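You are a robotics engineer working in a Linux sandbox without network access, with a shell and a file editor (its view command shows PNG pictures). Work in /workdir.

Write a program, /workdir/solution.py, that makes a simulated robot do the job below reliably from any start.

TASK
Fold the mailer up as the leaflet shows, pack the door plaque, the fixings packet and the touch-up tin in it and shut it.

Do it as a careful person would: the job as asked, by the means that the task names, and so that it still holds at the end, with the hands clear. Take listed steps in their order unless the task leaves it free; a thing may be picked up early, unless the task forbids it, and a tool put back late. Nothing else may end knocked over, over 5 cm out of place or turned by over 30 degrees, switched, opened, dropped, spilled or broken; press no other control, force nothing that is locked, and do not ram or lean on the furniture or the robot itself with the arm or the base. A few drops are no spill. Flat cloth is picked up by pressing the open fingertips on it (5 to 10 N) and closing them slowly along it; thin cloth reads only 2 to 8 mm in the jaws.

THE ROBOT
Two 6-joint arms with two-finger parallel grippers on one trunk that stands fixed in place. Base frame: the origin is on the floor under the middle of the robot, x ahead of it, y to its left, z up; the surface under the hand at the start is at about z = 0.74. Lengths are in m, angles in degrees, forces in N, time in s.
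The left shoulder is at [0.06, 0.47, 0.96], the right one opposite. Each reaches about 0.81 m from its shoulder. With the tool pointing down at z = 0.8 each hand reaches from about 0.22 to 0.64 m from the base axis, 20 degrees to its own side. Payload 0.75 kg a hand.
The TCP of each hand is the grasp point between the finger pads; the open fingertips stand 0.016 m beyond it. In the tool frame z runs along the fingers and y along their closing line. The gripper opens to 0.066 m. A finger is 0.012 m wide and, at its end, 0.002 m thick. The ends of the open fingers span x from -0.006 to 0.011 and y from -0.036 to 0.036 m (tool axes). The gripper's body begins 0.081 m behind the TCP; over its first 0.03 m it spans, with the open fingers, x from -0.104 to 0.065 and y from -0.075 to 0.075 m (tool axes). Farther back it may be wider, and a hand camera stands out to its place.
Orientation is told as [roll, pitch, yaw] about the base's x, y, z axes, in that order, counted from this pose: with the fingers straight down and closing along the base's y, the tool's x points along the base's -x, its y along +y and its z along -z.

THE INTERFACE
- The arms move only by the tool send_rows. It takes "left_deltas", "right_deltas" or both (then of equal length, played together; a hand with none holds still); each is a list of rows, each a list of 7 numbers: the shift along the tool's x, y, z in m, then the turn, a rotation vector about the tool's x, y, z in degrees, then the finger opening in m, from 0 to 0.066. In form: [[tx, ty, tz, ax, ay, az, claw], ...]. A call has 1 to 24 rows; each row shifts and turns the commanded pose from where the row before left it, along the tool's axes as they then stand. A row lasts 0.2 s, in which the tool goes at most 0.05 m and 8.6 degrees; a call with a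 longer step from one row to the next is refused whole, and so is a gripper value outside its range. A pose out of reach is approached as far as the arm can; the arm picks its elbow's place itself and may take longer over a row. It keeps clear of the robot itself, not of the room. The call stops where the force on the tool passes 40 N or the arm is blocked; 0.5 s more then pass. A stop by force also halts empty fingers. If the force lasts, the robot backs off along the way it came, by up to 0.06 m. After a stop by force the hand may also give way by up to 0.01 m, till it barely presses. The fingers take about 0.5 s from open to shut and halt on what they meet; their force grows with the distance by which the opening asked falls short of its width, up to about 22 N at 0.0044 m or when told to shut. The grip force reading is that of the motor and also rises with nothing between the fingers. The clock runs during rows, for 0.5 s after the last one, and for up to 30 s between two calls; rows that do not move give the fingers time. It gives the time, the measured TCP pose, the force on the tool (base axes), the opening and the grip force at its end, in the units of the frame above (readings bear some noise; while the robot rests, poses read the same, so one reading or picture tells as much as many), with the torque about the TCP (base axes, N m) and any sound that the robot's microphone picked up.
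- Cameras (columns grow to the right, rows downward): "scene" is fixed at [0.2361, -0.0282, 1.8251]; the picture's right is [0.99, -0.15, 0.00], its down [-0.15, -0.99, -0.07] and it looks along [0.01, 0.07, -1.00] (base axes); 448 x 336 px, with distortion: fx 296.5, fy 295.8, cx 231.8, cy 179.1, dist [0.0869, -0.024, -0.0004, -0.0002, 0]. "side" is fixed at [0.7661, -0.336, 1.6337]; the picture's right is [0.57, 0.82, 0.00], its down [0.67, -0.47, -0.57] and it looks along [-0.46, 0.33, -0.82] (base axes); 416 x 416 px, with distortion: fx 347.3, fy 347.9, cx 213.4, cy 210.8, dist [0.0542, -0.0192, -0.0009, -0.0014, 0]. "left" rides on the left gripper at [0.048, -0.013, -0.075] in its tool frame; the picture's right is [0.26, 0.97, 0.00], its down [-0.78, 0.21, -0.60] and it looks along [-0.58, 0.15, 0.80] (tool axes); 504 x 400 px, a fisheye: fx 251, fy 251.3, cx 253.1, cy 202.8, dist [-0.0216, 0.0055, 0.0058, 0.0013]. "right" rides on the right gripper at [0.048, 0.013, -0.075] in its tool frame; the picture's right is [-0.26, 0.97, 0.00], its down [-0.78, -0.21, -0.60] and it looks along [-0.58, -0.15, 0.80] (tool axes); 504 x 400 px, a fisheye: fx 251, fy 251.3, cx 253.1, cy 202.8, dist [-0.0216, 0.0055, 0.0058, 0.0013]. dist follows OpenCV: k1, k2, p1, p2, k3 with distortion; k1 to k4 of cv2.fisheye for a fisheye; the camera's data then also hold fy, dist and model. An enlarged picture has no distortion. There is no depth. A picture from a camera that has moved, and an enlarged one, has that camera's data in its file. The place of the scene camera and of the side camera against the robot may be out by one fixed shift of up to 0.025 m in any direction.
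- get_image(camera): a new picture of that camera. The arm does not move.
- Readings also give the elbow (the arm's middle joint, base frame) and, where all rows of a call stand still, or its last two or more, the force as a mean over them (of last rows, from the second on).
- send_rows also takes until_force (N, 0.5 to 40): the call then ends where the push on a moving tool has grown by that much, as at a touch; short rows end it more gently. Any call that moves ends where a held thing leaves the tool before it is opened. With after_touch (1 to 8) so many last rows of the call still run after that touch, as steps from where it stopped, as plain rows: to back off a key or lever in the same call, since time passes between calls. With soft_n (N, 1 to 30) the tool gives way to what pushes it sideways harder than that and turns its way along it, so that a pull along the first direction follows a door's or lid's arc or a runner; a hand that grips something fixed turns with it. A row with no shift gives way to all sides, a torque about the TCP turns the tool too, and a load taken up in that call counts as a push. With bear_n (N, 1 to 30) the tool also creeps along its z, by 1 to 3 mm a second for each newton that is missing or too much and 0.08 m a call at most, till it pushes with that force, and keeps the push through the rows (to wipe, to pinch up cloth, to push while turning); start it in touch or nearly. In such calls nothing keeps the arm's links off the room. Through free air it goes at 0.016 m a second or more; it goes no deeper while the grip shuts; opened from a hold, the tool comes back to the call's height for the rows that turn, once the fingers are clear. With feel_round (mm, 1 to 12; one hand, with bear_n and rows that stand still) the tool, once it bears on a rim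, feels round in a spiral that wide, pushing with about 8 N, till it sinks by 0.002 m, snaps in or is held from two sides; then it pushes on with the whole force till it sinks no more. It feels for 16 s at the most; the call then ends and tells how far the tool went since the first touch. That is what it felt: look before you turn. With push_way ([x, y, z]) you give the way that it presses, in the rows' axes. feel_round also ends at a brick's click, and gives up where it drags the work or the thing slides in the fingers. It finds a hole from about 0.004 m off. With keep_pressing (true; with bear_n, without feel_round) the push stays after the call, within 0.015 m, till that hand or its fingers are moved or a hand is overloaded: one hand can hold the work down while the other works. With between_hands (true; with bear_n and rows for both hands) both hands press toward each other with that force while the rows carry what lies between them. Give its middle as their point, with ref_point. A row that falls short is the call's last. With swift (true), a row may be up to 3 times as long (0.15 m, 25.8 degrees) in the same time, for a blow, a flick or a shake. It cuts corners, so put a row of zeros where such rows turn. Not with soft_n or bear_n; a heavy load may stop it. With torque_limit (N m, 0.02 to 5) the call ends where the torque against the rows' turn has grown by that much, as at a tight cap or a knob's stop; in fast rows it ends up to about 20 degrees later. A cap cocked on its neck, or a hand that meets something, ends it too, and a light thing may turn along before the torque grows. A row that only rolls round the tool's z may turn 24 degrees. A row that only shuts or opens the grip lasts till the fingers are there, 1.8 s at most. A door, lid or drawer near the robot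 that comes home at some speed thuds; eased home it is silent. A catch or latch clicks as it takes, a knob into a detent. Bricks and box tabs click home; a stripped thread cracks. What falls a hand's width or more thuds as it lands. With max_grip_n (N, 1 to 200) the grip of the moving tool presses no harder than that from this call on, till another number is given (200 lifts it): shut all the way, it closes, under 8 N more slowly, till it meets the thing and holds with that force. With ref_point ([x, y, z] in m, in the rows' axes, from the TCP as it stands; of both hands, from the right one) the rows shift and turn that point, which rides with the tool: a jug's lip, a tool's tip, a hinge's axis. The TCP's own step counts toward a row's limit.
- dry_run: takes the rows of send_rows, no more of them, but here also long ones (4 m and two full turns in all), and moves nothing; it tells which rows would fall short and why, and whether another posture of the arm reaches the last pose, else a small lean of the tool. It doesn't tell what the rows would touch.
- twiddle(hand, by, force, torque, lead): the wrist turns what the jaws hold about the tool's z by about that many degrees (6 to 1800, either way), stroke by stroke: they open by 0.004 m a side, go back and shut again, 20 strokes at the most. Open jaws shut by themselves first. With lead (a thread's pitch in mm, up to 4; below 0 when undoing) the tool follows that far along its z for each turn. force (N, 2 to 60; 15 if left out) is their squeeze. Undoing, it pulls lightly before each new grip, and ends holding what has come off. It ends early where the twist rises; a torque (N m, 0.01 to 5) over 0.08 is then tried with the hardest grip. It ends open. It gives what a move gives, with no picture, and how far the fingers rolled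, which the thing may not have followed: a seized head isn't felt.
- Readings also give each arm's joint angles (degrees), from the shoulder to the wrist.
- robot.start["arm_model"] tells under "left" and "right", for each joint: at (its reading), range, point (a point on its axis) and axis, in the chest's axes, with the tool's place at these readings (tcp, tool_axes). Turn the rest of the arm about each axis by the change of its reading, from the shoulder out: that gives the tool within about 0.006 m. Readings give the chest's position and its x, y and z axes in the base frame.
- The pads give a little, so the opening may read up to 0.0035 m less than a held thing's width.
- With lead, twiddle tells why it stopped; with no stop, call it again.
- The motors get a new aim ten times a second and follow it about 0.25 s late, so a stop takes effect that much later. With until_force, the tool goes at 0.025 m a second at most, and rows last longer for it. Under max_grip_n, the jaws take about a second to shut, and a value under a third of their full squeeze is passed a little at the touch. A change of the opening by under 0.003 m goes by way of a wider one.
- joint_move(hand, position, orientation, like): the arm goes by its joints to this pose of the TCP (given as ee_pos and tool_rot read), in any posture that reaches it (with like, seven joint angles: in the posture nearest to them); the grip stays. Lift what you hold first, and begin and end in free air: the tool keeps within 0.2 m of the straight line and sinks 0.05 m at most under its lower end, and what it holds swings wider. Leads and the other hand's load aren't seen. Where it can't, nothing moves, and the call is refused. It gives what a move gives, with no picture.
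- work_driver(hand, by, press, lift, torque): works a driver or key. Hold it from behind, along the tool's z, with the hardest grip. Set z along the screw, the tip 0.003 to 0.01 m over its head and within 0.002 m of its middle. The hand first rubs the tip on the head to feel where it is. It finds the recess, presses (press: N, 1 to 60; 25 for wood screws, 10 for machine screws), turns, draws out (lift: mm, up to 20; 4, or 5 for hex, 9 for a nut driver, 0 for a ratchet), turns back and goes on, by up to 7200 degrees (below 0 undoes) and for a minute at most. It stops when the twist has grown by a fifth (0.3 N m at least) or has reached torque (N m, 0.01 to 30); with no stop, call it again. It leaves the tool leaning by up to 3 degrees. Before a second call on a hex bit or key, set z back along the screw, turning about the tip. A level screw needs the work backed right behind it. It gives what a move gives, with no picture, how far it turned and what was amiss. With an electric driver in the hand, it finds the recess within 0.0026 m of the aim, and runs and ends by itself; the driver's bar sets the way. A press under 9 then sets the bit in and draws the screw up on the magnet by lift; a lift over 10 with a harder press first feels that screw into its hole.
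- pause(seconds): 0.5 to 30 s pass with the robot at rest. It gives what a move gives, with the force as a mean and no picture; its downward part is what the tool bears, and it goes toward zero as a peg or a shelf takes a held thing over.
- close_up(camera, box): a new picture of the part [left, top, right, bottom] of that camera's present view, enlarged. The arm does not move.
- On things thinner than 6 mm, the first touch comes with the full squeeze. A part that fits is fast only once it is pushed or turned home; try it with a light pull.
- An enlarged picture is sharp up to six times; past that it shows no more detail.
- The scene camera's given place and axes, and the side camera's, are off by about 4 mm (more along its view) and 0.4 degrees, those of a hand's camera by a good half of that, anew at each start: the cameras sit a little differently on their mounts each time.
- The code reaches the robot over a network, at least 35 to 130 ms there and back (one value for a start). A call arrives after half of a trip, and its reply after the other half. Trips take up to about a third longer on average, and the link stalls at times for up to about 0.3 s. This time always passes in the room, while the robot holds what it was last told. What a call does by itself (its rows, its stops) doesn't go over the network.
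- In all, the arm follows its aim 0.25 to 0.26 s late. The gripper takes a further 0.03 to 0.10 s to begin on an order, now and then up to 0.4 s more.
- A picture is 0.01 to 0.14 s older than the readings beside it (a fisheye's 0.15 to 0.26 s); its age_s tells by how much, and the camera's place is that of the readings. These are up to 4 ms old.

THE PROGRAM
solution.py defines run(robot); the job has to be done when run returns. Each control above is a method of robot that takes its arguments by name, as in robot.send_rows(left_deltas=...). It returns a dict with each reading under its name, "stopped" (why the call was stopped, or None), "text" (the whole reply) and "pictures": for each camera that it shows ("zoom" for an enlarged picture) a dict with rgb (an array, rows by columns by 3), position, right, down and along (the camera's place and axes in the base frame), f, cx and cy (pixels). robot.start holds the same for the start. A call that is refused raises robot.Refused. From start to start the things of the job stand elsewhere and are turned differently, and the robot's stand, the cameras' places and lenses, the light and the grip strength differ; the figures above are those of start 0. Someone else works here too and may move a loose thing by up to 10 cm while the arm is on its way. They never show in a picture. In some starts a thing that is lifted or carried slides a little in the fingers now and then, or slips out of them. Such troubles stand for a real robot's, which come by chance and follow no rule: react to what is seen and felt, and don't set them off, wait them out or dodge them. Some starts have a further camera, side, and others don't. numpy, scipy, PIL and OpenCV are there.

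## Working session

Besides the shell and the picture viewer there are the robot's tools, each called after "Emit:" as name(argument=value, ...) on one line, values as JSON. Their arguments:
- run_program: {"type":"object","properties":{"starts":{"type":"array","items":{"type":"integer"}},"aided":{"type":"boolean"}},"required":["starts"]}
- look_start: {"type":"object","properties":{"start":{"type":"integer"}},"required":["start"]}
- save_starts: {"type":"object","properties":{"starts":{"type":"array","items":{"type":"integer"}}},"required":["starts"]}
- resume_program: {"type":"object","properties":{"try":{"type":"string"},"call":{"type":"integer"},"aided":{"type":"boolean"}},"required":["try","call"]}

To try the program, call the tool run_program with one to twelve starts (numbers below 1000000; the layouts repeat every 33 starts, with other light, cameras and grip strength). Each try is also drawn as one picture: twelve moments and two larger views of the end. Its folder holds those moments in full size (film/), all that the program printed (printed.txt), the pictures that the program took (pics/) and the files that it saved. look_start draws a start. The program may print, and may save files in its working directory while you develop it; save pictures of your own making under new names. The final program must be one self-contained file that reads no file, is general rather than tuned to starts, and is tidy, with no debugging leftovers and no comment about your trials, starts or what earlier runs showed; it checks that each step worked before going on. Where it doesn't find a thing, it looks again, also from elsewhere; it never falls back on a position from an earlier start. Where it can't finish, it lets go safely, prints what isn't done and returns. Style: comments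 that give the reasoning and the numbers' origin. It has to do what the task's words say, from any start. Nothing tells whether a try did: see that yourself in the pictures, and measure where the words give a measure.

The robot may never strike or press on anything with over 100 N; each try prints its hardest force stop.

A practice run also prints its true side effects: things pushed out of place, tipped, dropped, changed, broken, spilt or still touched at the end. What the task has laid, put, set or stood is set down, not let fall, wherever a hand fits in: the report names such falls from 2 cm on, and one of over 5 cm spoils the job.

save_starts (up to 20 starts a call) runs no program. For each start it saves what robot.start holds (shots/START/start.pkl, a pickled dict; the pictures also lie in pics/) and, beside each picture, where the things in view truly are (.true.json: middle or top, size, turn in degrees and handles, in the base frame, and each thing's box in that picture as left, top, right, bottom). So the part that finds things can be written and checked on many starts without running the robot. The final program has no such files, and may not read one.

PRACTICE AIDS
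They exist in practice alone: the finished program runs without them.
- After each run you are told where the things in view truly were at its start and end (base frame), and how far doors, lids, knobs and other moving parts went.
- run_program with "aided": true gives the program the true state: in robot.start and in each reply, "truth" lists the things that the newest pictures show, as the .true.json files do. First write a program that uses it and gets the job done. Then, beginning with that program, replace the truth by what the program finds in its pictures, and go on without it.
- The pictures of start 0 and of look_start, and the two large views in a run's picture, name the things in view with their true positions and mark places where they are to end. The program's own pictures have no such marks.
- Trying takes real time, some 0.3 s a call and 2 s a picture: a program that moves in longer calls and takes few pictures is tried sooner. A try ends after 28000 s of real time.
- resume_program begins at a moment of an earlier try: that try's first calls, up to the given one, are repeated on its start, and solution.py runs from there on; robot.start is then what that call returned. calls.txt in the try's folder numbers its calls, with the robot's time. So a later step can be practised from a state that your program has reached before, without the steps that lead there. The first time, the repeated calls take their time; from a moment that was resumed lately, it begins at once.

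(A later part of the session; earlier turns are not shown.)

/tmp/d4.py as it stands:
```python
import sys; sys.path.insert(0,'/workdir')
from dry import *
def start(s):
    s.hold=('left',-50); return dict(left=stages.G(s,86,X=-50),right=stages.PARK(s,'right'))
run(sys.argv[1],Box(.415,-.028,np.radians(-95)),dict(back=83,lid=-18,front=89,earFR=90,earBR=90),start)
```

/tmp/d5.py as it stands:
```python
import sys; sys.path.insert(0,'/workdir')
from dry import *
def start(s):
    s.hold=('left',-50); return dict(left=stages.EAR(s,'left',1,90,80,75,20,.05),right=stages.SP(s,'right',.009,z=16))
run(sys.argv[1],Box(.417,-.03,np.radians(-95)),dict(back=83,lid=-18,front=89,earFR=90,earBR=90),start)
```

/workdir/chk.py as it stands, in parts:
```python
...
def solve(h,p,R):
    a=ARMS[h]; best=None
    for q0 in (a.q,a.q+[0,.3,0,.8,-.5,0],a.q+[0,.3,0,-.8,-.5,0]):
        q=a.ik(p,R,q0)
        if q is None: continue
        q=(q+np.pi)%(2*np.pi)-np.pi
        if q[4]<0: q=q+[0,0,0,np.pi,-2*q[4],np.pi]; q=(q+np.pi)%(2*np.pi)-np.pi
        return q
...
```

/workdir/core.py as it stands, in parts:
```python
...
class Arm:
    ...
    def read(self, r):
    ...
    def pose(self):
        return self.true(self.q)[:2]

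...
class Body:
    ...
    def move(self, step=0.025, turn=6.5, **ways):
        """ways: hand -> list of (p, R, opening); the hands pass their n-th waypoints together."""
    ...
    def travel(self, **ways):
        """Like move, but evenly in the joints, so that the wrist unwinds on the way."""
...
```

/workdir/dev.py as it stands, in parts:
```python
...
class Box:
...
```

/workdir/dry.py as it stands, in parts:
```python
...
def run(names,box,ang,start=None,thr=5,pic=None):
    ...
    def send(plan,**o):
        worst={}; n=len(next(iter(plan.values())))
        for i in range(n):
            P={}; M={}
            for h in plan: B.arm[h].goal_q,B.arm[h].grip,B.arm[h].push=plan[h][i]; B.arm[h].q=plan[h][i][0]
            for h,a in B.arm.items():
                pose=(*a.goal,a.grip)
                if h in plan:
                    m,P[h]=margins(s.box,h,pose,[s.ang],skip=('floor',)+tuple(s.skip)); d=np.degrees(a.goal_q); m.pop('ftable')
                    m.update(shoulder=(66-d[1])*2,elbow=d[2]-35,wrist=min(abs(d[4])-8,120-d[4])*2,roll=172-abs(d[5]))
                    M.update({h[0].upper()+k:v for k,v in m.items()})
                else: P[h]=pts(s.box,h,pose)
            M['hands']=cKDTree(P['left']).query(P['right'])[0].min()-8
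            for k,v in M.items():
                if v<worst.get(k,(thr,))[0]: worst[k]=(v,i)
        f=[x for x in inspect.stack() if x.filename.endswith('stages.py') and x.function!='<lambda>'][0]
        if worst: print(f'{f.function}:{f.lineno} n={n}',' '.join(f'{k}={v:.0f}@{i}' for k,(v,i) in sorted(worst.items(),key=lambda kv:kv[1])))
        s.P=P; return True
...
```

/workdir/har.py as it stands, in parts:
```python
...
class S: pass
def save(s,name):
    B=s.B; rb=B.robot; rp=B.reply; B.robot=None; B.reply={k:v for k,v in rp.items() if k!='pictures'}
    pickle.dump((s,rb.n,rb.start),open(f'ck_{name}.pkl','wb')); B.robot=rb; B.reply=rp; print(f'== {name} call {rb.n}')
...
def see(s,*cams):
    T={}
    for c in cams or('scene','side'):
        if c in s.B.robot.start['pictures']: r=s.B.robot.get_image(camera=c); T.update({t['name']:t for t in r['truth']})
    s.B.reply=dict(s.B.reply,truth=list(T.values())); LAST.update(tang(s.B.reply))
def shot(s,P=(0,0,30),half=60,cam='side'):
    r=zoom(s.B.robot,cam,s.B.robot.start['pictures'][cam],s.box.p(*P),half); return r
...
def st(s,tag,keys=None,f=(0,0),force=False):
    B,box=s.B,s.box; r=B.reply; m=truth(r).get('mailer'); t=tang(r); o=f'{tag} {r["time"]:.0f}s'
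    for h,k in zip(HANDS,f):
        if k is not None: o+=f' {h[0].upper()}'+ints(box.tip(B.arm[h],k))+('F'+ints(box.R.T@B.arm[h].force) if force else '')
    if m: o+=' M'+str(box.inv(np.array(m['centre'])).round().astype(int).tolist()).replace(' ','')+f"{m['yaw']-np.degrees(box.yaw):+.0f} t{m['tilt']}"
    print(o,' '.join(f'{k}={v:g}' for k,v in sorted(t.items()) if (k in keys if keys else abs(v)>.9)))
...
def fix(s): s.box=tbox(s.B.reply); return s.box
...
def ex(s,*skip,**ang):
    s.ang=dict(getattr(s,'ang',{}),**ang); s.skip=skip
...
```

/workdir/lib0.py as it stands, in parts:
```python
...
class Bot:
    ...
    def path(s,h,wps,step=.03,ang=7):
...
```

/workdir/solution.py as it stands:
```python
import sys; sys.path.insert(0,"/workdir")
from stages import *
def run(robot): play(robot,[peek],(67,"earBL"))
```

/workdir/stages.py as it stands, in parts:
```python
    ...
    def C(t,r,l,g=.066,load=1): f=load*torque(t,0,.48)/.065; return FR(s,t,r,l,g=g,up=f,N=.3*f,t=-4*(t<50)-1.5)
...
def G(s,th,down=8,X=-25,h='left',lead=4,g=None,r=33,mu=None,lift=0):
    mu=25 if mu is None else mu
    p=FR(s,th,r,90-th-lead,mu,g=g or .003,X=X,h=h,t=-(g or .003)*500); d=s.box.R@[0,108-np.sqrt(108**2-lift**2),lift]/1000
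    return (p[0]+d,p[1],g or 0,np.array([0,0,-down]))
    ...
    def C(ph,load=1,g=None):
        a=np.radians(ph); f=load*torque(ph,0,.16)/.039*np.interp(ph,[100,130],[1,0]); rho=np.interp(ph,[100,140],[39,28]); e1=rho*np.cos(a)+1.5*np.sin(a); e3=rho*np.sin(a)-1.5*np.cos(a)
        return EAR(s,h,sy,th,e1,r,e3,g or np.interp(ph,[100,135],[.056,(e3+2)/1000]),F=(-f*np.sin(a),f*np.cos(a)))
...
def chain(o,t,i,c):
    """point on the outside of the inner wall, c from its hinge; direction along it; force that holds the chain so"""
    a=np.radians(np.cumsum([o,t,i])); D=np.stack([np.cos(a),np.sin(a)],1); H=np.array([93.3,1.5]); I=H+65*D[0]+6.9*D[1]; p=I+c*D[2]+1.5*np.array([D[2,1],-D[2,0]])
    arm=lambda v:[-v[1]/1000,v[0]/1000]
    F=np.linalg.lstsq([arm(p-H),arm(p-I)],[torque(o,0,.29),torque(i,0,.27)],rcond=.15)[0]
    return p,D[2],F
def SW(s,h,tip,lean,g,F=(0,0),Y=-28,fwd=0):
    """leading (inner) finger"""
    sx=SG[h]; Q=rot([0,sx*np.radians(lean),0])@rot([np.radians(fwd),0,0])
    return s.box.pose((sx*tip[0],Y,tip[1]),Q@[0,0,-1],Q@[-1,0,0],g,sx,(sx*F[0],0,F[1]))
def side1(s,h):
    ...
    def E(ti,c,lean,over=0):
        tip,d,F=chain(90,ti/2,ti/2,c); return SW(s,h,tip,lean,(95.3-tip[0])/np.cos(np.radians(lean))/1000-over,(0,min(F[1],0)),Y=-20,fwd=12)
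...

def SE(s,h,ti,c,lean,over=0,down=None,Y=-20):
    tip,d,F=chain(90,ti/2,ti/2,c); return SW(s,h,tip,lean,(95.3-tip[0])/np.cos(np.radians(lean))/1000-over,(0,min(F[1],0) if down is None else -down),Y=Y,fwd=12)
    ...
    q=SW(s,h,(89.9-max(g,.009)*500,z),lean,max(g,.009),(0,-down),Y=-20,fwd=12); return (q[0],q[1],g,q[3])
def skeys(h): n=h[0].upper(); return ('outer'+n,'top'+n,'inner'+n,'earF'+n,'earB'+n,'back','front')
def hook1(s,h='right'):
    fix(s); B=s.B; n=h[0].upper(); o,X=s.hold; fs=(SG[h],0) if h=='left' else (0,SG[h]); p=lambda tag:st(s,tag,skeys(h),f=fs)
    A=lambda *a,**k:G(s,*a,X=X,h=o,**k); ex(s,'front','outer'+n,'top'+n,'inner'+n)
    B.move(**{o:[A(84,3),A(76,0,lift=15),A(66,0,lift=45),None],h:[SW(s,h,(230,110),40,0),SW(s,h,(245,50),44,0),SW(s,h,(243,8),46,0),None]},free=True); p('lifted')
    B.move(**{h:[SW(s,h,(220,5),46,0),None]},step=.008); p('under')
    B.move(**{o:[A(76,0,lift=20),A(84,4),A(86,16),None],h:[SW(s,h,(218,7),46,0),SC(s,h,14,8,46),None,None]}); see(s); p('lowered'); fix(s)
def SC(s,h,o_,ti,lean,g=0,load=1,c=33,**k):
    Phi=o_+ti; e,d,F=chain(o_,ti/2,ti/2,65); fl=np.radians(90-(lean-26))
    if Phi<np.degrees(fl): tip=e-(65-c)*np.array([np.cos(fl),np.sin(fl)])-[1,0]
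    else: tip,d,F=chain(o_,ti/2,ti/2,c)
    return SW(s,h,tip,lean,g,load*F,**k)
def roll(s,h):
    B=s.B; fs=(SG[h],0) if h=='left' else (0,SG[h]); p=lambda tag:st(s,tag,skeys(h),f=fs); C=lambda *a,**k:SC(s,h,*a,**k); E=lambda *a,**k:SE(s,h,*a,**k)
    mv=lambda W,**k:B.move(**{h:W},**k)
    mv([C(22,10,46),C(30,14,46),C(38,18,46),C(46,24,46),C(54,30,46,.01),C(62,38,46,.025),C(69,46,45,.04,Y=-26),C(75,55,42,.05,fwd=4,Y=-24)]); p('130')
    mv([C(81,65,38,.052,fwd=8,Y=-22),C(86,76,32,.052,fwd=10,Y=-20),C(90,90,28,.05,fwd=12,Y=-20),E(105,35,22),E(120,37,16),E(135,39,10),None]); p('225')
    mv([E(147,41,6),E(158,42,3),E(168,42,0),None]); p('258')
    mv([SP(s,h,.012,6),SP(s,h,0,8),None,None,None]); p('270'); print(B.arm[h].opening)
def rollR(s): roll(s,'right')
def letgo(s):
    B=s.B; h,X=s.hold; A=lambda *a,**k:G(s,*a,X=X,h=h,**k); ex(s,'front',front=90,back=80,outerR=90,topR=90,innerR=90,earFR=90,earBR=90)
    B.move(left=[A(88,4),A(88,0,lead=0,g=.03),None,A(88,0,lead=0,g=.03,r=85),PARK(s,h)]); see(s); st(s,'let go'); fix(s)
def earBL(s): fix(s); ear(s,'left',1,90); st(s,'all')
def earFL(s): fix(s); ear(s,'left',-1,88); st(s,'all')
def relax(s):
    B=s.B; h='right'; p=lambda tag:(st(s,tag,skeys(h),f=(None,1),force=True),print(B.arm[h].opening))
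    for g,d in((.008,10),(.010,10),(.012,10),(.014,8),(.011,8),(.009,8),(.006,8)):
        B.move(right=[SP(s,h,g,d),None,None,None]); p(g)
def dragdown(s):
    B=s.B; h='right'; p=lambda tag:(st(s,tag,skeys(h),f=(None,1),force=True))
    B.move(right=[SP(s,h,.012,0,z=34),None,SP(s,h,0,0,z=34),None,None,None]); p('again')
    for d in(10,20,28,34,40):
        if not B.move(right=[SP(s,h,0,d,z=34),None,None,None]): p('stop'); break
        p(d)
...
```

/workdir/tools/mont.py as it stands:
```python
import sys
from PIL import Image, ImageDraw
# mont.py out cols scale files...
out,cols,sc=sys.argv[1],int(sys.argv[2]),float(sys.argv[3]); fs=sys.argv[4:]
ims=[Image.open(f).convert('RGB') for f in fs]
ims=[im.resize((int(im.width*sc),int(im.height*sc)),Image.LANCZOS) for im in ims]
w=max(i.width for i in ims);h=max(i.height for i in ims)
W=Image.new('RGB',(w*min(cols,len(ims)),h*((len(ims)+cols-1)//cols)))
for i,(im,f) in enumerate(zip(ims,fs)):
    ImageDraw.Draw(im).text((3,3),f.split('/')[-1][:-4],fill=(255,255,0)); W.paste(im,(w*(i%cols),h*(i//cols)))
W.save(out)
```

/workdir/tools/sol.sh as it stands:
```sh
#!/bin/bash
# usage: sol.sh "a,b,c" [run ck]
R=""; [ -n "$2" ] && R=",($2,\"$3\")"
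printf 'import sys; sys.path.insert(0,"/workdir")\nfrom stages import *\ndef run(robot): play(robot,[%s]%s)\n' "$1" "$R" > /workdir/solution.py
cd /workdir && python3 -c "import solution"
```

Emit:
resume_program(try="067_start27", call=121, aided=true)

```text
start 27: the program ran to its end; ended at 235 s after 7 calls; force stops 0; side effects: mailer right inner is still touched; picture: runs/070_start27/film.png
truly, at the start (base frame, m): mailer middle [0.324, -0.002, 0.741], turned -87.0 degrees; door plaque middle [0.3, 0.336, 0.748], turned 127.0 degrees; mailer inside top [0.328, -0.002, 0.743], turned -87.0 degrees; fixings packet middle [0.381, -0.291, 0.748], turned 132.0 degrees; touch-up tin middle [0.486, -0.314, 0.748], turned -162.0 degrees; mailer left back ear middle [0.403, 0.116, 0.741], turned to 0.0 degrees (shut 90.0, open 0.0); mailer left lid wing middle [0.49, 0.112, 0.741], turned to 0.0 degrees (shut 90.0, open 0.0); mailer left outer wall middle [0.317, 0.124, 0.741], turned to -0.0 degrees (shut 90.0, open 0.0); mailer left wall top middle [0.316, 0.16, 0.741], turned to 0.0 degrees (shut 90.0, open 0.0); mailer back wall middle [0.41, 0.002, 0.741], turned to -0.0 degrees (shut 90.0, open 0.0); mailer left inner wall middle [0.314, 0.195, 0.741], turned to 0.0 degrees (shut 90.0, open 0.0); mailer lid middle [0.495, 0.006, 0.741], turned to -0.0 degrees (shut 90.0, open 0.0); mailer left front ear middle [0.233, 0.107, 0.741], turned to -0.0 degrees (shut 90.0, open 0.0); mailer tuck flap middle [0.576, 0.011, 0.741], turned to -0.0 degrees (shut 90.0, open 0.0); mailer front wall middle [0.238, -0.006, 0.741], turned to 0.0 degrees (shut 90.0, open 0.0); mailer right back ear middle [0.414, -0.111, 0.741], turned to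 0.0 degrees (shut 90.0, open 0.0)
truly, at the end (base frame, m): mailer middle [0.416, -0.037, 0.741], turned -93.0 degrees; door plaque middle [0.3, 0.336, 0.748], turned 127.0 degrees; mailer inside top [0.42, -0.037, 0.743], turned -93.0 degrees; fixings packet middle [0.39, -0.282, 0.748], turned 127.0 degrees; touch-up tin middle [0.497, -0.265, 0.748], turned -162.0 degrees; mailer right front ear middle [0.374, -0.125, 0.777], turned to 89.1 degrees (shut 90.0, open 0.0); mailer right inner wall middle [0.412, -0.111, 0.782], turned to 95.8 degrees (shut 90.0, open 0.0); mailer right outer wall middle [0.411, -0.131, 0.774], turned to 88.8 degrees (shut 90.0, open 0.0); mailer right wall top middle [0.411, -0.128, 0.808], turned to 57.6 degrees (shut 90.0, open 0.0); mailer front wall middle [0.355, -0.034, 0.773], turned to 77.6 degrees (shut 90.0, open 0.0); mailer left back ear middle [0.453, 0.052, 0.774], turned to 86.8 degrees (shut 90.0, open 0.0); mailer back wall middle [0.472, -0.04, 0.774], turned to 85.5 degrees (shut 90.0, open 0.0); mailer left front ear middle [0.362, 0.08, 0.772], turned to 0.7 degrees (shut 90.0, open 0.0); mailer lid middle [0.495, -0.041, 0.855], turned to -18.1 degrees (shut 90.0, open 0.0); mailer left outer wall middle [0.423, 0.089, 0.742], turned to 0.0 degrees (shut 90.0, open 0.0); mailer left lid wing middle [0.5, 0.065, 0.855], turned to 0.7 degrees (shut 90.0, open 0.0)
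truly, parts that move: mailer left back ear turns from 90 (shut) to 0 (open) degrees: 0 at the start, 0 to 86.9 on the way, 86.8 at the end; mailer left lid wing turns from 90 (shut) to 0 (open) degrees: 0 at the start, 0 to 0.7 on the way, 0.7 at the end; mailer left outer wall turns from 90 (shut) to 0 (open) degrees: -0 at the start, -0 to 0.1 on the way, 0 at the end; mailer left wall top turns from 90 (shut) to 0 (open) degrees: 0 at the start, 0 to 0.2 on the way, 0.2 at the end; mailer back wall turns from 90 (shut) to 0 (open) degrees: -0 at the start, -0 to 86.6 on the way, 85.5 at the end; mailer left inner wall turns from 90 (shut) to 0 (open) degrees: 0 at the start, -0.1 to 0 on the way, -0.1 at the end; mailer lid turns from 90 (shut) to 0 (open) degrees: -0 at the start, -18.1 to -0 on the way, -18.1 at the end; mailer left front ear turns from 90 (shut) to 0 (open) degrees: -0 at the start, -0 to 0.7 on the way, 0.7 at the end
peek 230s L[-20,-6,48] R[88,-22,16] M[0,0,1]+0 t0 back=86.6 earBL=86.9 earFR=89.5 front=81.7 innerR=110 lid=-18.1 outerR=90 topR=70.1
open 233s L[-20,-5,48] R[88,-22,16] M[9,0,1]+1 t0 back=85.5 earBL=86.8 earBR=89.4 earFR=89.2 front=78.9 innerR=100.1 lid=-18.1 outerR=89.1 topR=59.2
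open 235s L[-20,-5,48] R[88,-22,16] M[9,0,1]+1 t0 back=85.5 earBL=86.8 earBR=89.3 earFR=89.1 front=77.6 innerR=95.8 lid=-18.1 outerR=88.8 topR=57.6
== peek call 128
```

```bash
cd /workdir; python3 tools/mont.py view/a.png 2 1.2 $(ls runs/070_start27/pics/*zoom*.png | tail -4)
```

```text
(no output)
```

View /workdir/view/a.png

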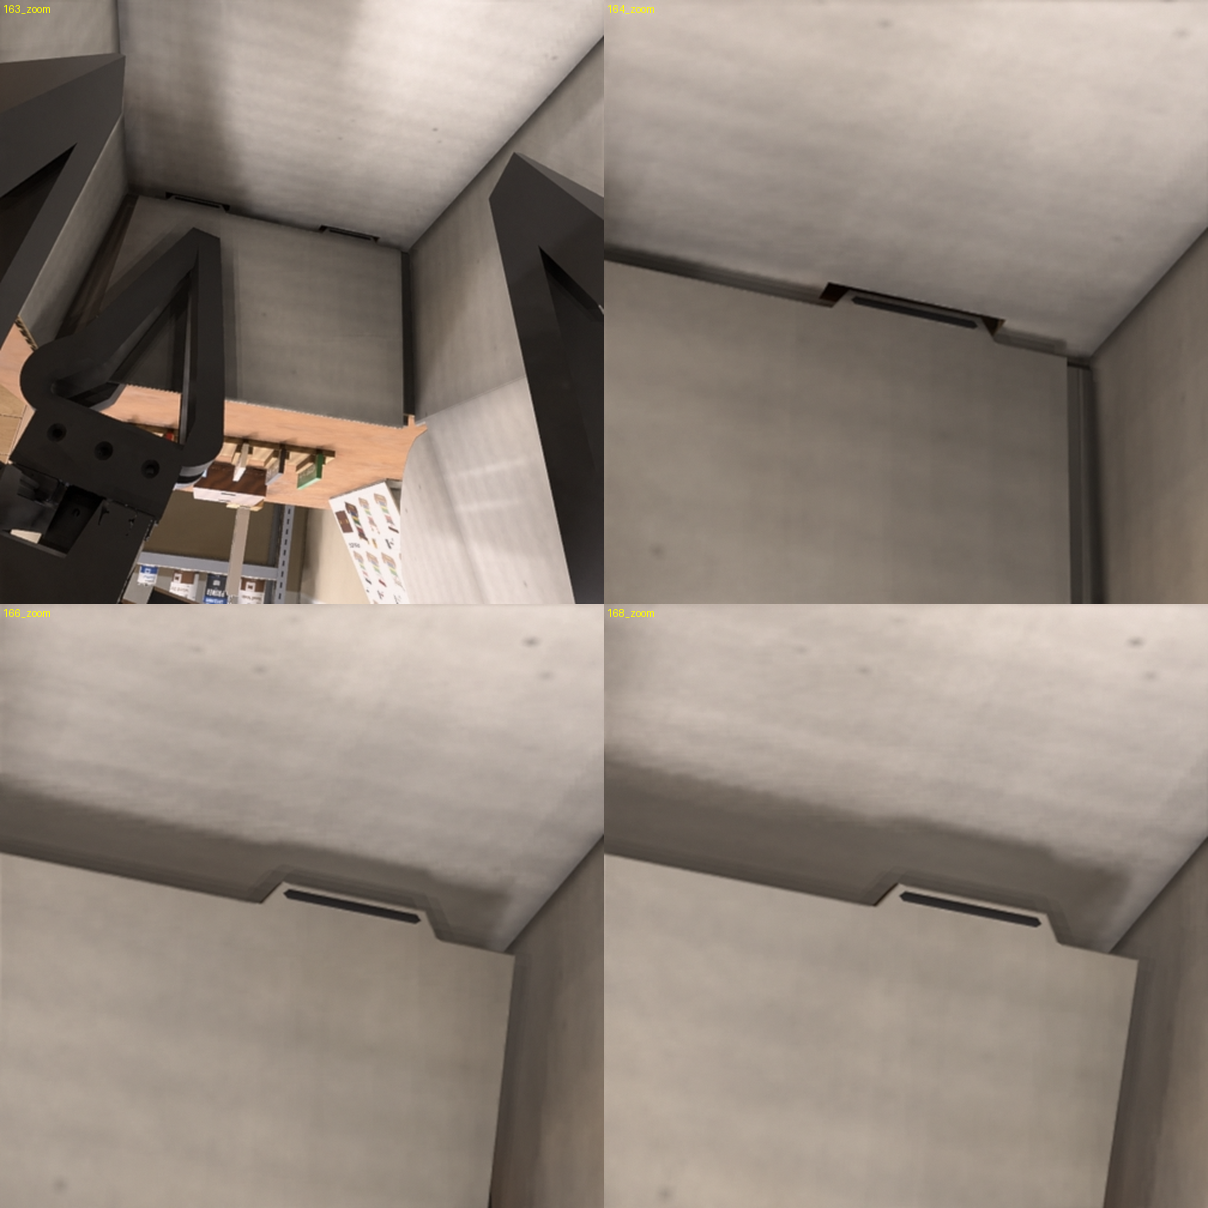

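```bash
cd /workdir; cat runs/070_start27/pics/164_zoom.json | head -c 600; python3 - <<'E'
from PIL import Image
a=Image.open('/workdir/runs/070_start27/pics/164_zoom.png'); print(a.size)
ims=[]
for f,b in(('164',(150,200,420,330)),('166',(180,190,450,320)),('168',(190,190,460,320))):
    im=Image.open(f'/workdir/runs/070_start27/pics/{f}_zoom.png').crop(b).resize((1080,520),Image.BICUBIC).point(lambda v:min(255,int(255*(v/200)**.7))); ims.append(im)
W=Image.new('RGB',(1080,1040)); W.paste(ims[0],(0,0)); W.paste(ims[2],(0,520)); W.rotate(180).save('/workdir/view/a.png')
E
```

```text
{"position": [0.4053, 0.0768, 0.8566], "right": [0.9478, 0.2533, -0.1935], "down": [0.2799, -0.3711, 0.8854], "along": [0.1524, -0.8934, -0.4227], "f": 1473.8, "cx": 148.6, "cy": 247.6, "age_s": 0.254}(504, 504)
```

View /workdir/view/a.png

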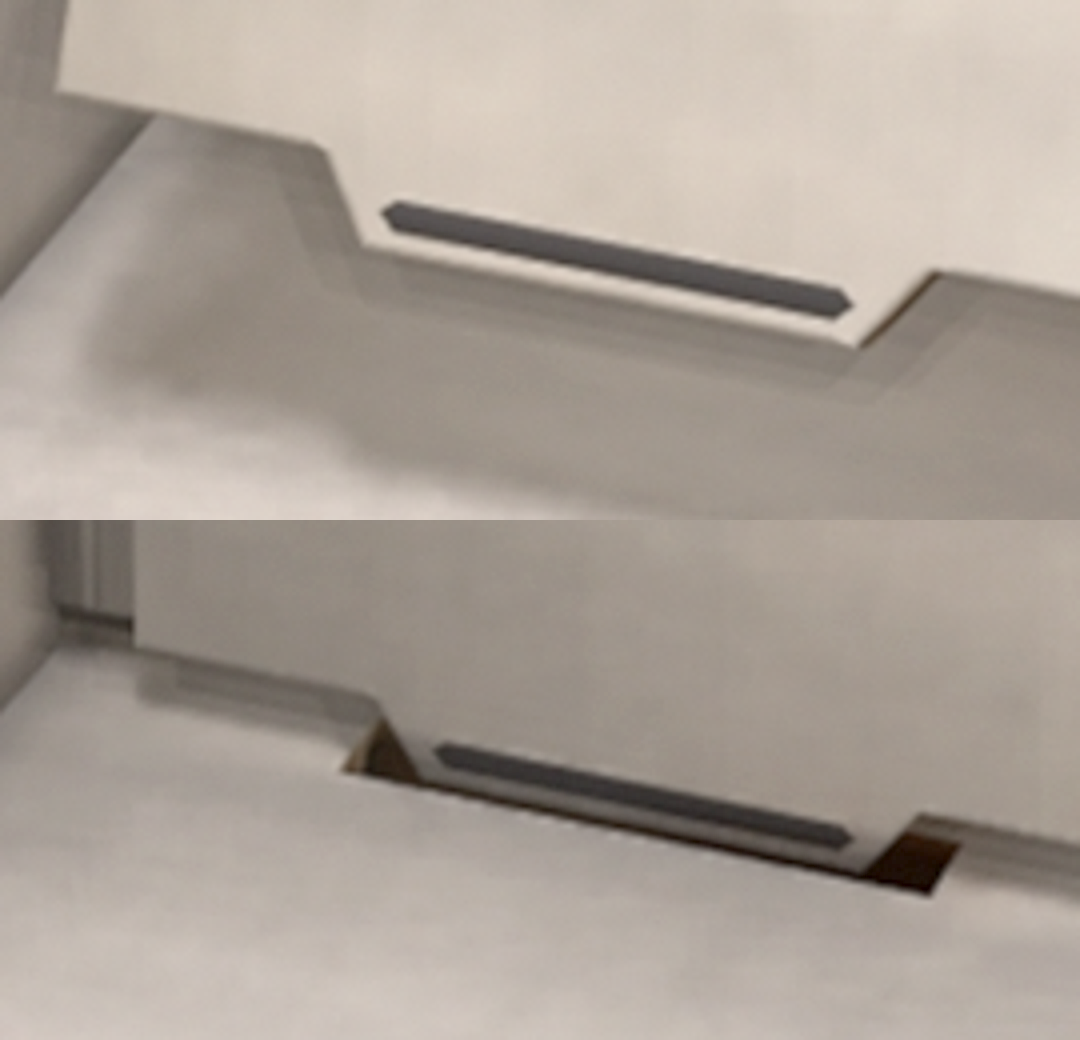

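```bash
cd /workdir; python3 - <<'E'
t=open('stages.py').read()
t=t.replace("return s.box.pose((sx*tip[0],Y,tip[1]),Q@[0,0,-1],Q@[-1,0,0],g,sx,(sx*F[0],0,F[1]))","return s.box.pose((sx*tip[0],Y,tip[1]),Q@[0,0,-1],Q@[1,0,0],g,-sx,(sx*F[0],0,F[1]))")
i=t.index('def SE(s'); t=t[:i]+'''
def skeys(h): n=h[0].upper(); return ('outer'+n,'top'+n,'inner'+n,'earF'+n,'earB'+n,'back','front')
def sp(s,h): return lambda tag:st(s,tag,skeys(h),f=(1,None) if h=='left' else (None,-1),force=True)
def SC(s,h,o_,ti,lean,g=0,load=1,c=33,**k):
    Phi=o_+ti; e,d,F=chain(o_,ti/2,ti/2,65); fl=np.radians(90-(lean-26))
    if Phi<np.degrees(fl): tip=e-(65-c)*np.array([np.cos(fl),np.sin(fl)])-[1,0]
    else: tip,d,F=chain(o_,ti/2,ti/2,c)
    return SW(s,h,tip,lean,g,load*F,**k)
def SE(s,h,ti,c,lean,Y,fwd):
    tip,d,F=chain(90,ti/2,ti/2,c); return SW(s,h,tip,lean,(95.3-tip[0])/np.cos(np.radians(lean))/1000,(0,min(F[1],0)),Y=Y,fwd=fwd)
def SP(s,h,g,down=0,z=26,Y=32,fwd=42):
    q=SW(s,h,(89.9-max(g,.009)*500,z),0,max(g,.009),(0,-down),Y=Y,fwd=fwd); return (q[0],q[1],g,q[3])
def hook1(s,h='right'):
    fix(s); B=s.B; n=h[0].upper(); o,X=s.hold; p=sp(s,h)
    A=lambda *a,**k:G(s,*a,X=X,h=o,**k); ex(s,'front','outer'+n,'top'+n,'inner'+n)
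    B.travel(**{h:[SW(s,h,(190,130),25,0,Y=-50)]})
    B.move(**{o:[A(84,3),A(76,0,lift=15),A(66,0,lift=45),None],h:[SW(s,h,(230,110),40,0),SW(s,h,(245,50),44,0),SW(s,h,(243,8),46,0),None]},free=True); p('lifted')
    B.move(**{h:[SW(s,h,(220,5),46,0),None]},step=.008); p('under')
    B.move(**{o:[A(76,0,lift=20),A(84,4),A(86,16),None],h:[SW(s,h,(218,7),46,0),SC(s,h,14,8,46),None,None]}); see(s); p('lowered'); fix(s)
def roll(s,h):
    B=s.B; p=sp(s,h); C=lambda *a,**k:SC(s,h,*a,**k); E=lambda *a,**k:SE(s,h,*a,**k)
    mv=lambda W,**k:B.move(**{h:W},**k)
    mv([C(22,10,46),C(30,14,46),C(38,18,46),C(46,24,46),C(54,30,46,.01,Y=-22),C(62,38,46,.025,Y=-14,fwd=3),C(69,46,45,.04,Y=-8,fwd=6),C(75,55,42,.05,fwd=10,Y=-2)]); p('130')
    mv([C(81,65,38,.052,fwd=14,Y=4),C(86,76,32,.052,fwd=17,Y=10),C(90,90,28,.05,fwd=20,Y=15),E(105,35,22,20,23),E(120,37,16,24,26),E(135,37,10,27,29),None]); p('225')
    mv([E(147,37,6,30,32),E(158,36,3,32,35),E(168,36,0,32,38),None]); p('258')
    mv([SP(s,h,.012,z=28),None,None]); p('270'); print(B.arm[h].opening)
def rollR(s): roll(s,'right')
def palm(s):
    B=s.B; h='right'; p=sp(s,h)
    for z,g,d in((22,.011,0),(16,.0105,0),(12,.0105,0),(12,.0105,8),(12,.0105,16),(12,.0105,24),(12,.0105,30)):
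        if not B.move(right=[SP(s,h,g,d,z=z),None,None,None]): p('stop'); break
        p((z,d))
    shot(s,(88,0,50),50)
'''
open('stages.py','w').write(t)
E
python3 /tmp/d4.py hook1,rollR,palm; tools/sol.sh hook1,rollR,palm 66 earBR
```

```text
Traceback (most recent call last):
  File "/tmp/d4.py", line 5, in <module>
    run(sys.argv[1],Box(.415,-.028,np.radians(-95)),dict(back=83,lid=-18,front=89,earFR=90,earBR=90),start)
    ~~~^^^^^^^^^^^^^^^^^^^^^^^^^^^^^^^^^^^^^^^^^^^^^^^^^^^^^^^^^^^^^^^^^^^^^^^^^^^^^^^^^^^^^^^^^^^^^^^^^^^^
  File "/workdir/dry.py", line 32, in run
    for n in names.split(','): getattr(stages,n)(s)
                               ~~~~~~~~~~~~~~~~~^^^
  File "/workdir/stages.py", line 232, in hook1
    B.move(**{o:[A(84,3),A(76,0,lift=15),A(66,0,lift=45),None],h:[SW(s,h,(230,110),40,0),SW(s,h,(245,50),44,0),SW(s,h,(243,8),46,0),None]},free=True); p('lifted')
    ~~~~~~^^^^^^^^^^^^^^^^^^^^^^^^^^^^^^^^^^^^^^^^^^^^^^^^^^^^^^^^^^^^^^^^^^^^^^^^^^^^^^^^^^^^^^^^^^^^^^^^^^^^^^^^^^^^^^^^^^^^^^^^^^^^^^^^^^^^^^^^^^^
  File "/workdir/core.py", line 230, in move
    raise Trouble(f"the {h} hand cannot reach {np.round(p + dp * k / n, 3)} {q if q is None else np.degrees(q).round()}")
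core.Trouble: the right hand cannot reach [ 0.35 -0.23  0.88] [  26.    6.  126.   43.   39. -181.]
```

```bash
cd /workdir; cat > /tmp/s.py <<'E'
import sys; sys.path.insert(0,'/workdir')
from chk import *
import stages,har
from stages import *
s=har.S()
for yaw in(-90,-75,-105):
  s.box=b=Box(.415,-.01,np.radians(yaw)); print(yaw)
  for h in('right','left'):
    for tag,q in(('hook',SW(s,h,(243,8),46,0)),('hook f20',SW(s,h,(243,8),46,0,fwd=20)),('hook f-15',SW(s,h,(243,8),46,0,fwd=-15)),('70',SC(s,h,46,24,46)),('130',SC(s,h,75,55,42,.05,fwd=10,Y=-2)),('180',SC(s,h,90,90,28,.05,fwd=20,Y=15)),('225',SE(s,h,135,37,10,27,29)),('palm',SP(s,h,.01,z=12))):
        print(h,tag,np.degrees(solve(h,*q[:2])).round())
E
python3 /tmp/s.py
```

```text
-90
right hook [ 11.  34. 124.  79.  46. 121.]
right hook f20 [ 16.  32. 138. 125.  43.  82.]
right hook f-15 [ 10.  39. 111.  58.  59. 139.]
right 70 [ 25.  23. 119.  74.  43. 145.]
right 130 [ 34.  25. 114.  79.  27. 149.]
right 180 [  44.   29.  106.   21.   12. -150.]
right 225 [ 52.  36.  97. -39.  27. -93.]
right palm [ 57.  43.  97. -70.  37. -65.]
left hook [ 14.  34. 123.  81.  45. 122.]
left hook f20 [ 20.  32. 137. 129.  42.  83.]
left hook f-15 [ 13.  40. 110.  60.  58. 140.]
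left 70 [ 28.  24. 117.  75.  41. 147.]
left 130 [ 36.  27. 111.  78.  26. 152.]
left 180 [  46.   31.  102.   14.   13. -142.]
left 225 [ 53.  38.  92. -37.  29. -94.]
left palm [ 58.  45.  92. -67.  38. -69.]
-75
right hook [  9.  44.  99.  56.  60. 135.]
right hook f20 [  9.  38. 117.  88.  45. 106.]
right hook f-15 [ 10.  51.  82.  44.  76. 146.]
right 70 [ 21.  33. 100.  57.  58. 149.]
right 130 [ 29.  32. 100.  62.  43. 151.]
right 180 [ 39.  33.  98.  42.  23. 174.]
right 225 [  47.   37.   95.  -23.   20. -126.]
right palm [ 52.  42.  99. -82.  24. -69.]
left hook [ 25.  29. 142. 122.  41. 101.]
left hook f20 [ 41.  31. 150. 173.  50.  72.]
left hook f-15 [ 19.  32. 132.  88.  46. 126.]
left 70 [ 38.  18. 130. 104.  27. 136.]
left 130 [ 45.  22. 120. 112.  11. 136.]
left 180 [ 53.  30. 105. -36.  15. -75.]
left 225 [ 58.  39.  91. -41.  40. -75.]
left palm [ 62.  47.  87. -57.  52. -64.]
-105
right hook [ 21.  29. 144. 119.  42. 100.]
right hook f20 [ 36.  31. 152. 169.  52.  71.]
right hook f-15 [ 15.  32. 133.  86.  47. 124.]
right 70 [ 35.  16. 132. 103.  29. 134.]
right 130 [ 43.  21. 123. 114.  13. 132.]
right 180 [ 51.  28. 109. -38.  13. -74.]
right 225 [ 56.  36.  95. -43.  37. -74.]
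right palm [ 61.  45.  92. -59.  49. -61.]
left hook [ 11.  44.  98.  57.  59. 136.]
left hook f20 [ 12.  38. 116.  90.  44. 106.]
left hook f-15 [ 12.  52.  81.  45.  76. 148.]
left 70 [ 23.  34.  98.  58.  57. 151.]
left 130 [ 31.  34.  97.  61.  42. 154.]
left 180 [ 41.  35.  95.  38.  24. 180.]
left 225 [  49.   39.   90.  -22.   23. -125.]
left palm [ 54.  44.  94. -76.  26. -75.]
```

```bash
cd /workdir; python3 - <<'E'
t=open('stages.py').read()
t=t.replace("Q@[1,0,0],g,-sx,(sx*F[0],0,F[1]))","Q@[-1,0,0],g,sx,(sx*F[0],0,F[1]))").replace("f=(1,None) if h=='left' else (None,-1)","f=(-1,None) if h=='left' else (None,1)")
t+='''
def palm2(s):
    B=s.B; h='right'; p=sp(s,h); see(s); fix(s); ex(s,outerR=90,topR=70,innerR=110)
    B.move(right=[SP(s,h,.014,z=22,Y=-20,fwd=12),None,SP(s,h,.014,z=36,Y=-10,fwd=14),SP(s,h,.014,z=36,Y=38,fwd=24),None]); p('moved'); shot(s,(88,-20,60),50)
    for z,g,d in((28,.011,0),(22,.011,0),(18,.011,0),(18,.011,8),(18,.011,16),(18,.011,24)):
        if not B.move(right=[SP(s,h,g,d,z=z,Y=38,fwd=24),None,None,None]): p('stop'); break
        p((z,d))
    shot(s,(88,-20,60),50)
'''
open('stages.py','w').write(t)
E
python3 /tmp/d5.py palm2; tools/sol.sh palm2 67 rollR
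```

```text
palm2:252 n=10 Rfront=1@0 RearFR=2@0 RouterR=2@0
palm2:254 n=4 RtopR=1@0 RinnerR=3@0 RouterR=4@0 Rfront=5@0
palm2:254 n=4 RtopR=0@0 RouterR=1@0 RinnerR=2@0 Rfront=2@0 RearFR=2@0
palm2:254 n=6 RtopR=0@0 RouterR=1@0 RinnerR=2@0 Rfront=2@0 RearFR=2@0
palm2:254 n=6 RtopR=0@0 RouterR=1@0 RinnerR=2@0 Rfront=2@0 RearFR=2@0
palm2:254 n=6 RtopR=0@0 RouterR=1@0 RinnerR=2@0 Rfront=2@0 RearFR=2@0
```

Emit:
resume_program(try="067_start27", call=109, aided=true)

```text
start 27: the program ran to its end; ended at 221 s after 11 calls; force stops 0; side effects: mailer is still touched; mailer front is still touched; mailer right inner is still touched; picture: runs/071_start27/film.png
truly, at the start (base frame, m): mailer middle [0.324, -0.002, 0.741], turned -87.0 degrees; door plaque middle [0.3, 0.336, 0.748], turned 127.0 degrees; mailer inside top [0.328, -0.002, 0.743], turned -87.0 degrees; fixings packet middle [0.381, -0.291, 0.748], turned 132.0 degrees; touch-up tin middle [0.486, -0.314, 0.748], turned -162.0 degrees; mailer left back ear middle [0.403, 0.116, 0.741], turned to 0.0 degrees (shut 90.0, open 0.0); mailer left lid wing middle [0.49, 0.112, 0.741], turned to 0.0 degrees (shut 90.0, open 0.0); mailer left outer wall middle [0.317, 0.124, 0.741], turned to -0.0 degrees (shut 90.0, open 0.0); mailer left wall top middle [0.316, 0.16, 0.741], turned to 0.0 degrees (shut 90.0, open 0.0); mailer back wall middle [0.41, 0.002, 0.741], turned to -0.0 degrees (shut 90.0, open 0.0); mailer left inner wall middle [0.314, 0.195, 0.741], turned to 0.0 degrees (shut 90.0, open 0.0); mailer lid middle [0.495, 0.006, 0.741], turned to -0.0 degrees (shut 90.0, open 0.0); mailer left front ear middle [0.233, 0.107, 0.741], turned to -0.0 degrees (shut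 90.0, open 0.0); mailer tuck flap middle [0.576, 0.011, 0.741], turned to -0.0 degrees (shut 90.0, open 0.0); mailer front wall middle [0.238, -0.006, 0.741], turned to 0.0 degrees (shut 90.0, open 0.0); mailer right back ear middle [0.414, -0.111, 0.741], turned to 0.0 degrees (shut 90.0, open 0.0)
truly, at the end (base frame, m): mailer middle [0.417, -0.026, 0.741], turned -95.0 degrees; door plaque middle [0.3, 0.336, 0.748], turned 127.0 degrees; mailer inside top [0.421, -0.026, 0.743], turned -95.0 degrees; fixings packet middle [0.39, -0.282, 0.748], turned 127.0 degrees; touch-up tin middle [0.497, -0.265, 0.748], turned -162.0 degrees; mailer right back ear middle [0.445, -0.118, 0.776], turned to 89.6 degrees (shut 90.0, open 0.0); mailer right outer wall middle [0.41, -0.119, 0.774], turned to 90.1 degrees (shut 90.0, open 0.0); mailer right inner wall middle [0.41, -0.113, 0.777], turned to 113.3 degrees (shut 90.0, open 0.0); mailer right wall top middle [0.41, -0.116, 0.808], turned to 66.6 degrees (shut 90.0, open 0.0); mailer front wall middle [0.363, -0.022, 0.774], turned to 89.5 degrees (shut 90.0, open 0.0); mailer right front ear middle [0.38, -0.113, 0.773], turned to 89.6 degrees (shut 90.0, open 0.0); mailer left front ear middle [0.373, 0.092, 0.773], turned to 0.7 degrees (shut 90.0, open 0.0); mailer back wall middle [0.476, -0.031, 0.774], turned to 81.5 degrees (shut 90.0, open 0.0); mailer left outer wall middle [0.427, 0.1, 0.742], turned to 0.2 degrees (shut 90.0, open 0.0); mailer right lid wing middle [0.495, -0.138, 0.853], turned to 1.4 degrees (shut 90.0, open 0.0); mailer left back ear middle [0.49, 0.082, 0.772], turned to -12.1 degrees (shut 90.0, open 0.0)
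truly, parts that move: mailer left back ear turns from 90 (shut) to 0 (open) degrees: 0 at the start, -12.1 to 0 on the way, -12.1 at the end; mailer left lid wing turns from 90 (shut) to 0 (open) degrees: 0 at the start, 0 to 0 on the way, 0 at the end; mailer left outer wall turns from 90 (shut) to 0 (open) degrees: -0 at the start, -0 to 0.3 on the way, 0.2 at the end; mailer left wall top turns from 90 (shut) to 0 (open) degrees: 0 at the start, 0 to 0 on the way, 0 at the end; mailer back wall turns from 90 (shut) to 0 (open) degrees: -0 at the start, -0 to 81.5 on the way, 81.5 at the end; mailer left inner wall turns from 90 (shut) to 0 (open) degrees: 0 at the start, -0.1 to 0 on the way, -0.1 at the end; mailer lid turns from 90 (shut) to 0 (open) degrees: -0 at the start, -17.8 to -0 on the way, -17.8 at the end; mailer left front ear turns from 90 (shut) to 0 (open) degrees: -0 at the start, -0 to 0.7 on the way, 0.7 at the end
moved 211s R[78,39,36]F[2,-4,3] M[0,1,2]+0 t0 back=81.1 earBR=89.4 front=89.4 innerR=110.9 outerR=89.7 topR=61.1
(28, 0) 212s R[81,42,31]F[-1,-1,7] M[0,2,1]+1 t0 back=81.2 earBR=89.7 earFR=89.6 front=89.3 innerR=113.6 outerR=90 topR=64.3
(22, 0) 214s R[81,43,24]F[-3,1,6] M[0,2,1]+1 t0 back=81.3 earBR=89.7 earFR=89.6 front=89.4 innerR=113.9 outerR=90.1 topR=64.7
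(18, 0) 215s R[82,42,19]F[3,-3,5] M[0,2,1]+1 t0 back=81.3 earBR=89.9 earFR=89.7 front=89.5 innerR=114.8 outerR=90.2 topR=64.9
(18, 8) 217s R[84,34,9]F[-11,5,8] M[1,1,1]+0 t0 back=81.4 earBR=89.7 earFR=89.7 front=89.5 innerR=114.2 outerR=90.1 topR=65.6
(18, 16) 219s R[85,32,6]F[-9,5,17] M[2,0,1]+0 t0 back=81.4 earBR=89.7 earFR=89.7 front=89.5 innerR=113.8 outerR=90.1 topR=66.1
(18, 24) 220s R[85,32,6]F[-11,5,27] M[2,0,1]-1 t0 back=81.5 earBR=89.6 earFR=89.6 front=89.5 innerR=113.3 outerR=90.1 topR=66.6
== palm2 call 120
```

```bash
cd /workdir; python3 tools/mont.py view/a.png 2 1.2 $(ls runs/071_start27/pics/*zoom*.png | tail -2)
```

```text
(no output)
```

View /workdir/view/a.png

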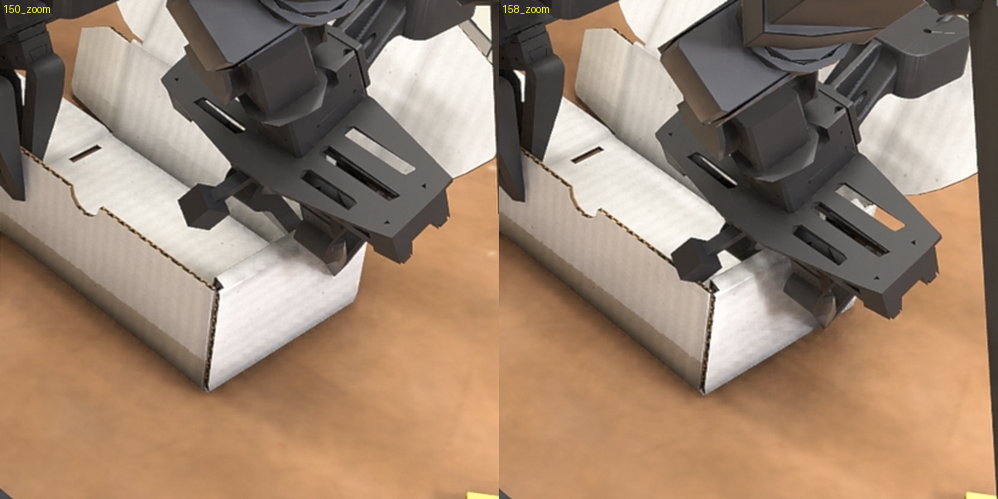

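```bash
cd /workdir; cat >> stages.py <<'E'
def palm3(s):
    B=s.B; h='right'; p=sp(s,h); see(s); fix(s); ex(s,outerR=90,topR=70,innerR=110); f=46
    B.move(right=[SP(s,h,.014,z=22,Y=-20,fwd=12),None,SP(s,h,.014,z=36,Y=-10,fwd=14),SP(s,h,.014,z=45,Y=38,fwd=30),SP(s,h,.014,z=45,Y=38,fwd=f),None]); p('moved'); shot(s,(88,-20,60),50)
    for z,g,d in((34,.011,0),(26,.011,0),(20,.011,0),(20,.011,8),(20,.011,16),(20,.011,24),(20,.011,30)):
        if not B.move(right=[SP(s,h,g,d,z=z,Y=38,fwd=f),None,None,None]): p('stop'); break
        p((z,d))
    shot(s,(88,-20,60),50)
E
python3 /tmp/d5.py palm3 | head -3; tools/sol.sh palm3 67 rollR
```

```text
palm3:259 n=14 Rfront=1@0 RouterR=1@12 RtopR=2@12 RearFR=2@0 RinnerR=2@12
palm3:261 n=4 RearFR=0@0 RouterR=1@0 Rfront=1@0 RinnerR=1@0 RtopR=2@0
palm3:261 n=4 RearFR=0@0 RouterR=1@0 Rfront=1@0 RinnerR=1@0
```

Emit:
resume_program(try="067_start27", call=109, aided=true)

```text
start 27: the program ran to its end; ended at 224 s after 12 calls; force stops 1, the hardest at 46 N; side effects: mailer front is still touched; picture: runs/072_start27/film.png
truly, at the start (base frame, m): mailer middle [0.324, -0.002, 0.741], turned -87.0 degrees; door plaque middle [0.3, 0.336, 0.748], turned 127.0 degrees; mailer inside top [0.328, -0.002, 0.743], turned -87.0 degrees; fixings packet middle [0.381, -0.291, 0.748], turned 132.0 degrees; touch-up tin middle [0.486, -0.314, 0.748], turned -162.0 degrees; mailer left back ear middle [0.403, 0.116, 0.741], turned to 0.0 degrees (shut 90.0, open 0.0); mailer left lid wing middle [0.49, 0.112, 0.741], turned to 0.0 degrees (shut 90.0, open 0.0); mailer left outer wall middle [0.317, 0.124, 0.741], turned to -0.0 degrees (shut 90.0, open 0.0); mailer left wall top middle [0.316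, 0.16, 0.741], turned to 0.0 degrees (shut 90.0, open 0.0); mailer back wall middle [0.41, 0.002, 0.741], turned to -0.0 degrees (shut 90.0, open 0.0); mailer left inner wall middle [0.314, 0.195, 0.741], turned to 0.0 degrees (shut 90.0, open 0.0); mailer lid middle [0.495, 0.006, 0.741], turned to -0.0 degrees (shut 90.0, open 0.0); mailer left front ear middle [0.233, 0.107, 0.741], turned to -0.0 degrees (shut 90.0, open 0.0); mailer tuck flap middle [0.576, 0.011, 0.741], turned to -0.0 degrees (shut 90.0, open 0.0); mailer front wall middle [0.238, -0.006, 0.741], turned to 0.0 degrees (shut 90.0, open 0.0); mailer right back ear middle [0.414, -0.111, 0.741], turned to 0.0 degrees (shut 90.0, open 0.0)
truly, at the end (base frame, m): mailer middle [0.419, -0.025, 0.741], turned -94.0 degrees; door plaque middle [0.3, 0.336, 0.748], turned 127.0 degrees; mailer inside top [0.423, -0.025, 0.743], turned -94.0 degrees; fixings packet middle [0.39, -0.282, 0.748], turned 127.0 degrees; touch-up tin middle [0.497, -0.265, 0.748], turned -162.0 degrees; mailer right back ear middle [0.447, -0.117, 0.775], turned to 89.8 degrees (shut 90.0, open 0.0); mailer right outer wall middle [0.413, -0.119, 0.774], turned to 89.6 degrees (shut 90.0, open 0.0); mailer right inner wall middle [0.413, -0.111, 0.775], turned to 96.7 degrees (shut 90.0, open 0.0); mailer right wall top middle [0.413, -0.115, 0.807], turned to 82.6 degrees (shut 90.0, open 0.0); mailer right front ear middle [0.383, -0.113, 0.773], turned to 89.5 degrees (shut 90.0, open 0.0); mailer front wall middle [0.365, -0.022, 0.774], turned to 90.2 degrees (shut 90.0, open 0.0); mailer left front ear middle [0.372, 0.092, 0.773], turned to 0.7 degrees (shut 90.0, open 0.0); mailer back wall middle [0.477, -0.029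, 0.774], turned to 82.5 degrees (shut 90.0, open 0.0); mailer left outer wall middle [0.427, 0.101, 0.742], turned to 0.3 degrees (shut 90.0, open 0.0); mailer right lid wing middle [0.496, -0.136, 0.854], turned to 1.3 degrees (shut 90.0, open 0.0); mailer left wall top middle [0.429, 0.136, 0.742], turned to 0.2 degrees (shut 90.0, open 0.0)
truly, parts that move: mailer left back ear turns from 90 (shut) to 0 (open) degrees: 0 at the start, -12.1 to 0 on the way, -12.1 at the end; mailer left lid wing turns from 90 (shut) to 0 (open) degrees: 0 at the start, 0 to 0 on the way, 0 at the end; mailer left outer wall turns from 90 (shut) to 0 (open) degrees: -0 at the start, -0 to 0.3 on the way, 0.3 at the end; mailer left wall top turns from 90 (shut) to 0 (open) degrees: 0 at the start, 0 to 0.2 on the way, 0.2 at the end; mailer back wall turns from 90 (shut) to 0 (open) degrees: -0 at the start, -0 to 82.5 on the way, 82.5 at the end; mailer left inner wall turns from 90 (shut) to 0 (open) degrees: 0 at the start, -0.1 to 0 on the way, -0.1 at the end; mailer lid turns from 90 (shut) to 0 (open) degrees: -0 at the start, -17.8 to -0 on the way, -17.8 at the end; mailer left front ear turns from 90 (shut) to 0 (open) degrees: -0 at the start, -0 to 0.7 on the way, 0.7 at the end
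moved 211s R[83,35,40]F[-3,2,3] M[1,0,1]+0 t0 back=81.1 earBR=89.8 front=89.5 innerR=116.5 outerR=90.2 topR=61.8
(34, 0) 213s R[82,36,32]F[9,-6,6] M[1,0,1]+0 t0 back=81.1 earBR=89.5 front=89.6 innerR=114 outerR=90 topR=62.4
(26, 0) 215s R[82,42,26]F[7,-3,6] M[0,2,1]+1 t0 back=81.3 earBR=90 front=89.6 innerR=117.2 outerR=90.3 topR=62.5
(20, 0) 217s R[78,41,22]F[6,-2,6] M[0,2,1]+1 t0 back=81.3 earBR=89.6 front=89.9 innerR=114.4 outerR=90 topR=61.9
(20, 8) 219s R[82,37,18]F[-9,6,14] M[0,2,2]+1 t0 back=81.4 earBR=89.6 front=90 innerR=111.9 outerR=90 topR=67.4
(20, 16) 221s R[82,37,17]F[-9,6,23] M[1,2,2]+1 t0 back=81.7 earBR=89.5 front=90 innerR=108.3 outerR=89.9 topR=71.1
   >> 222.7 ['heard: click, click']
(20, 24) 223s R[82,36,16]F[-13,8,34] M[1,2,2]+0 t0 back=82.3 earBR=89.6 front=90.1 innerR=98.9 outerR=89.6 topR=80.4
   >> 223.8 ['stopped in row 3 (right hand): the force on the tool passed its limit at 46 N (the readings are from after the stop); the commanded pose is now the measured one']
stop 224s R[82,36,16]F[5,-2,1] M[1,2,1]+0 t0 back=82.5 earBR=89.8 front=90.2 innerR=96.7 outerR=89.6 topR=82.6
== palm3 call 121
```

```bash
cd /workdir; python3 tools/mont.py view/a.png 2 1.2 $(ls runs/072_start27/pics/*zoom*.png | tail -2)
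```

```text
(no output)
```

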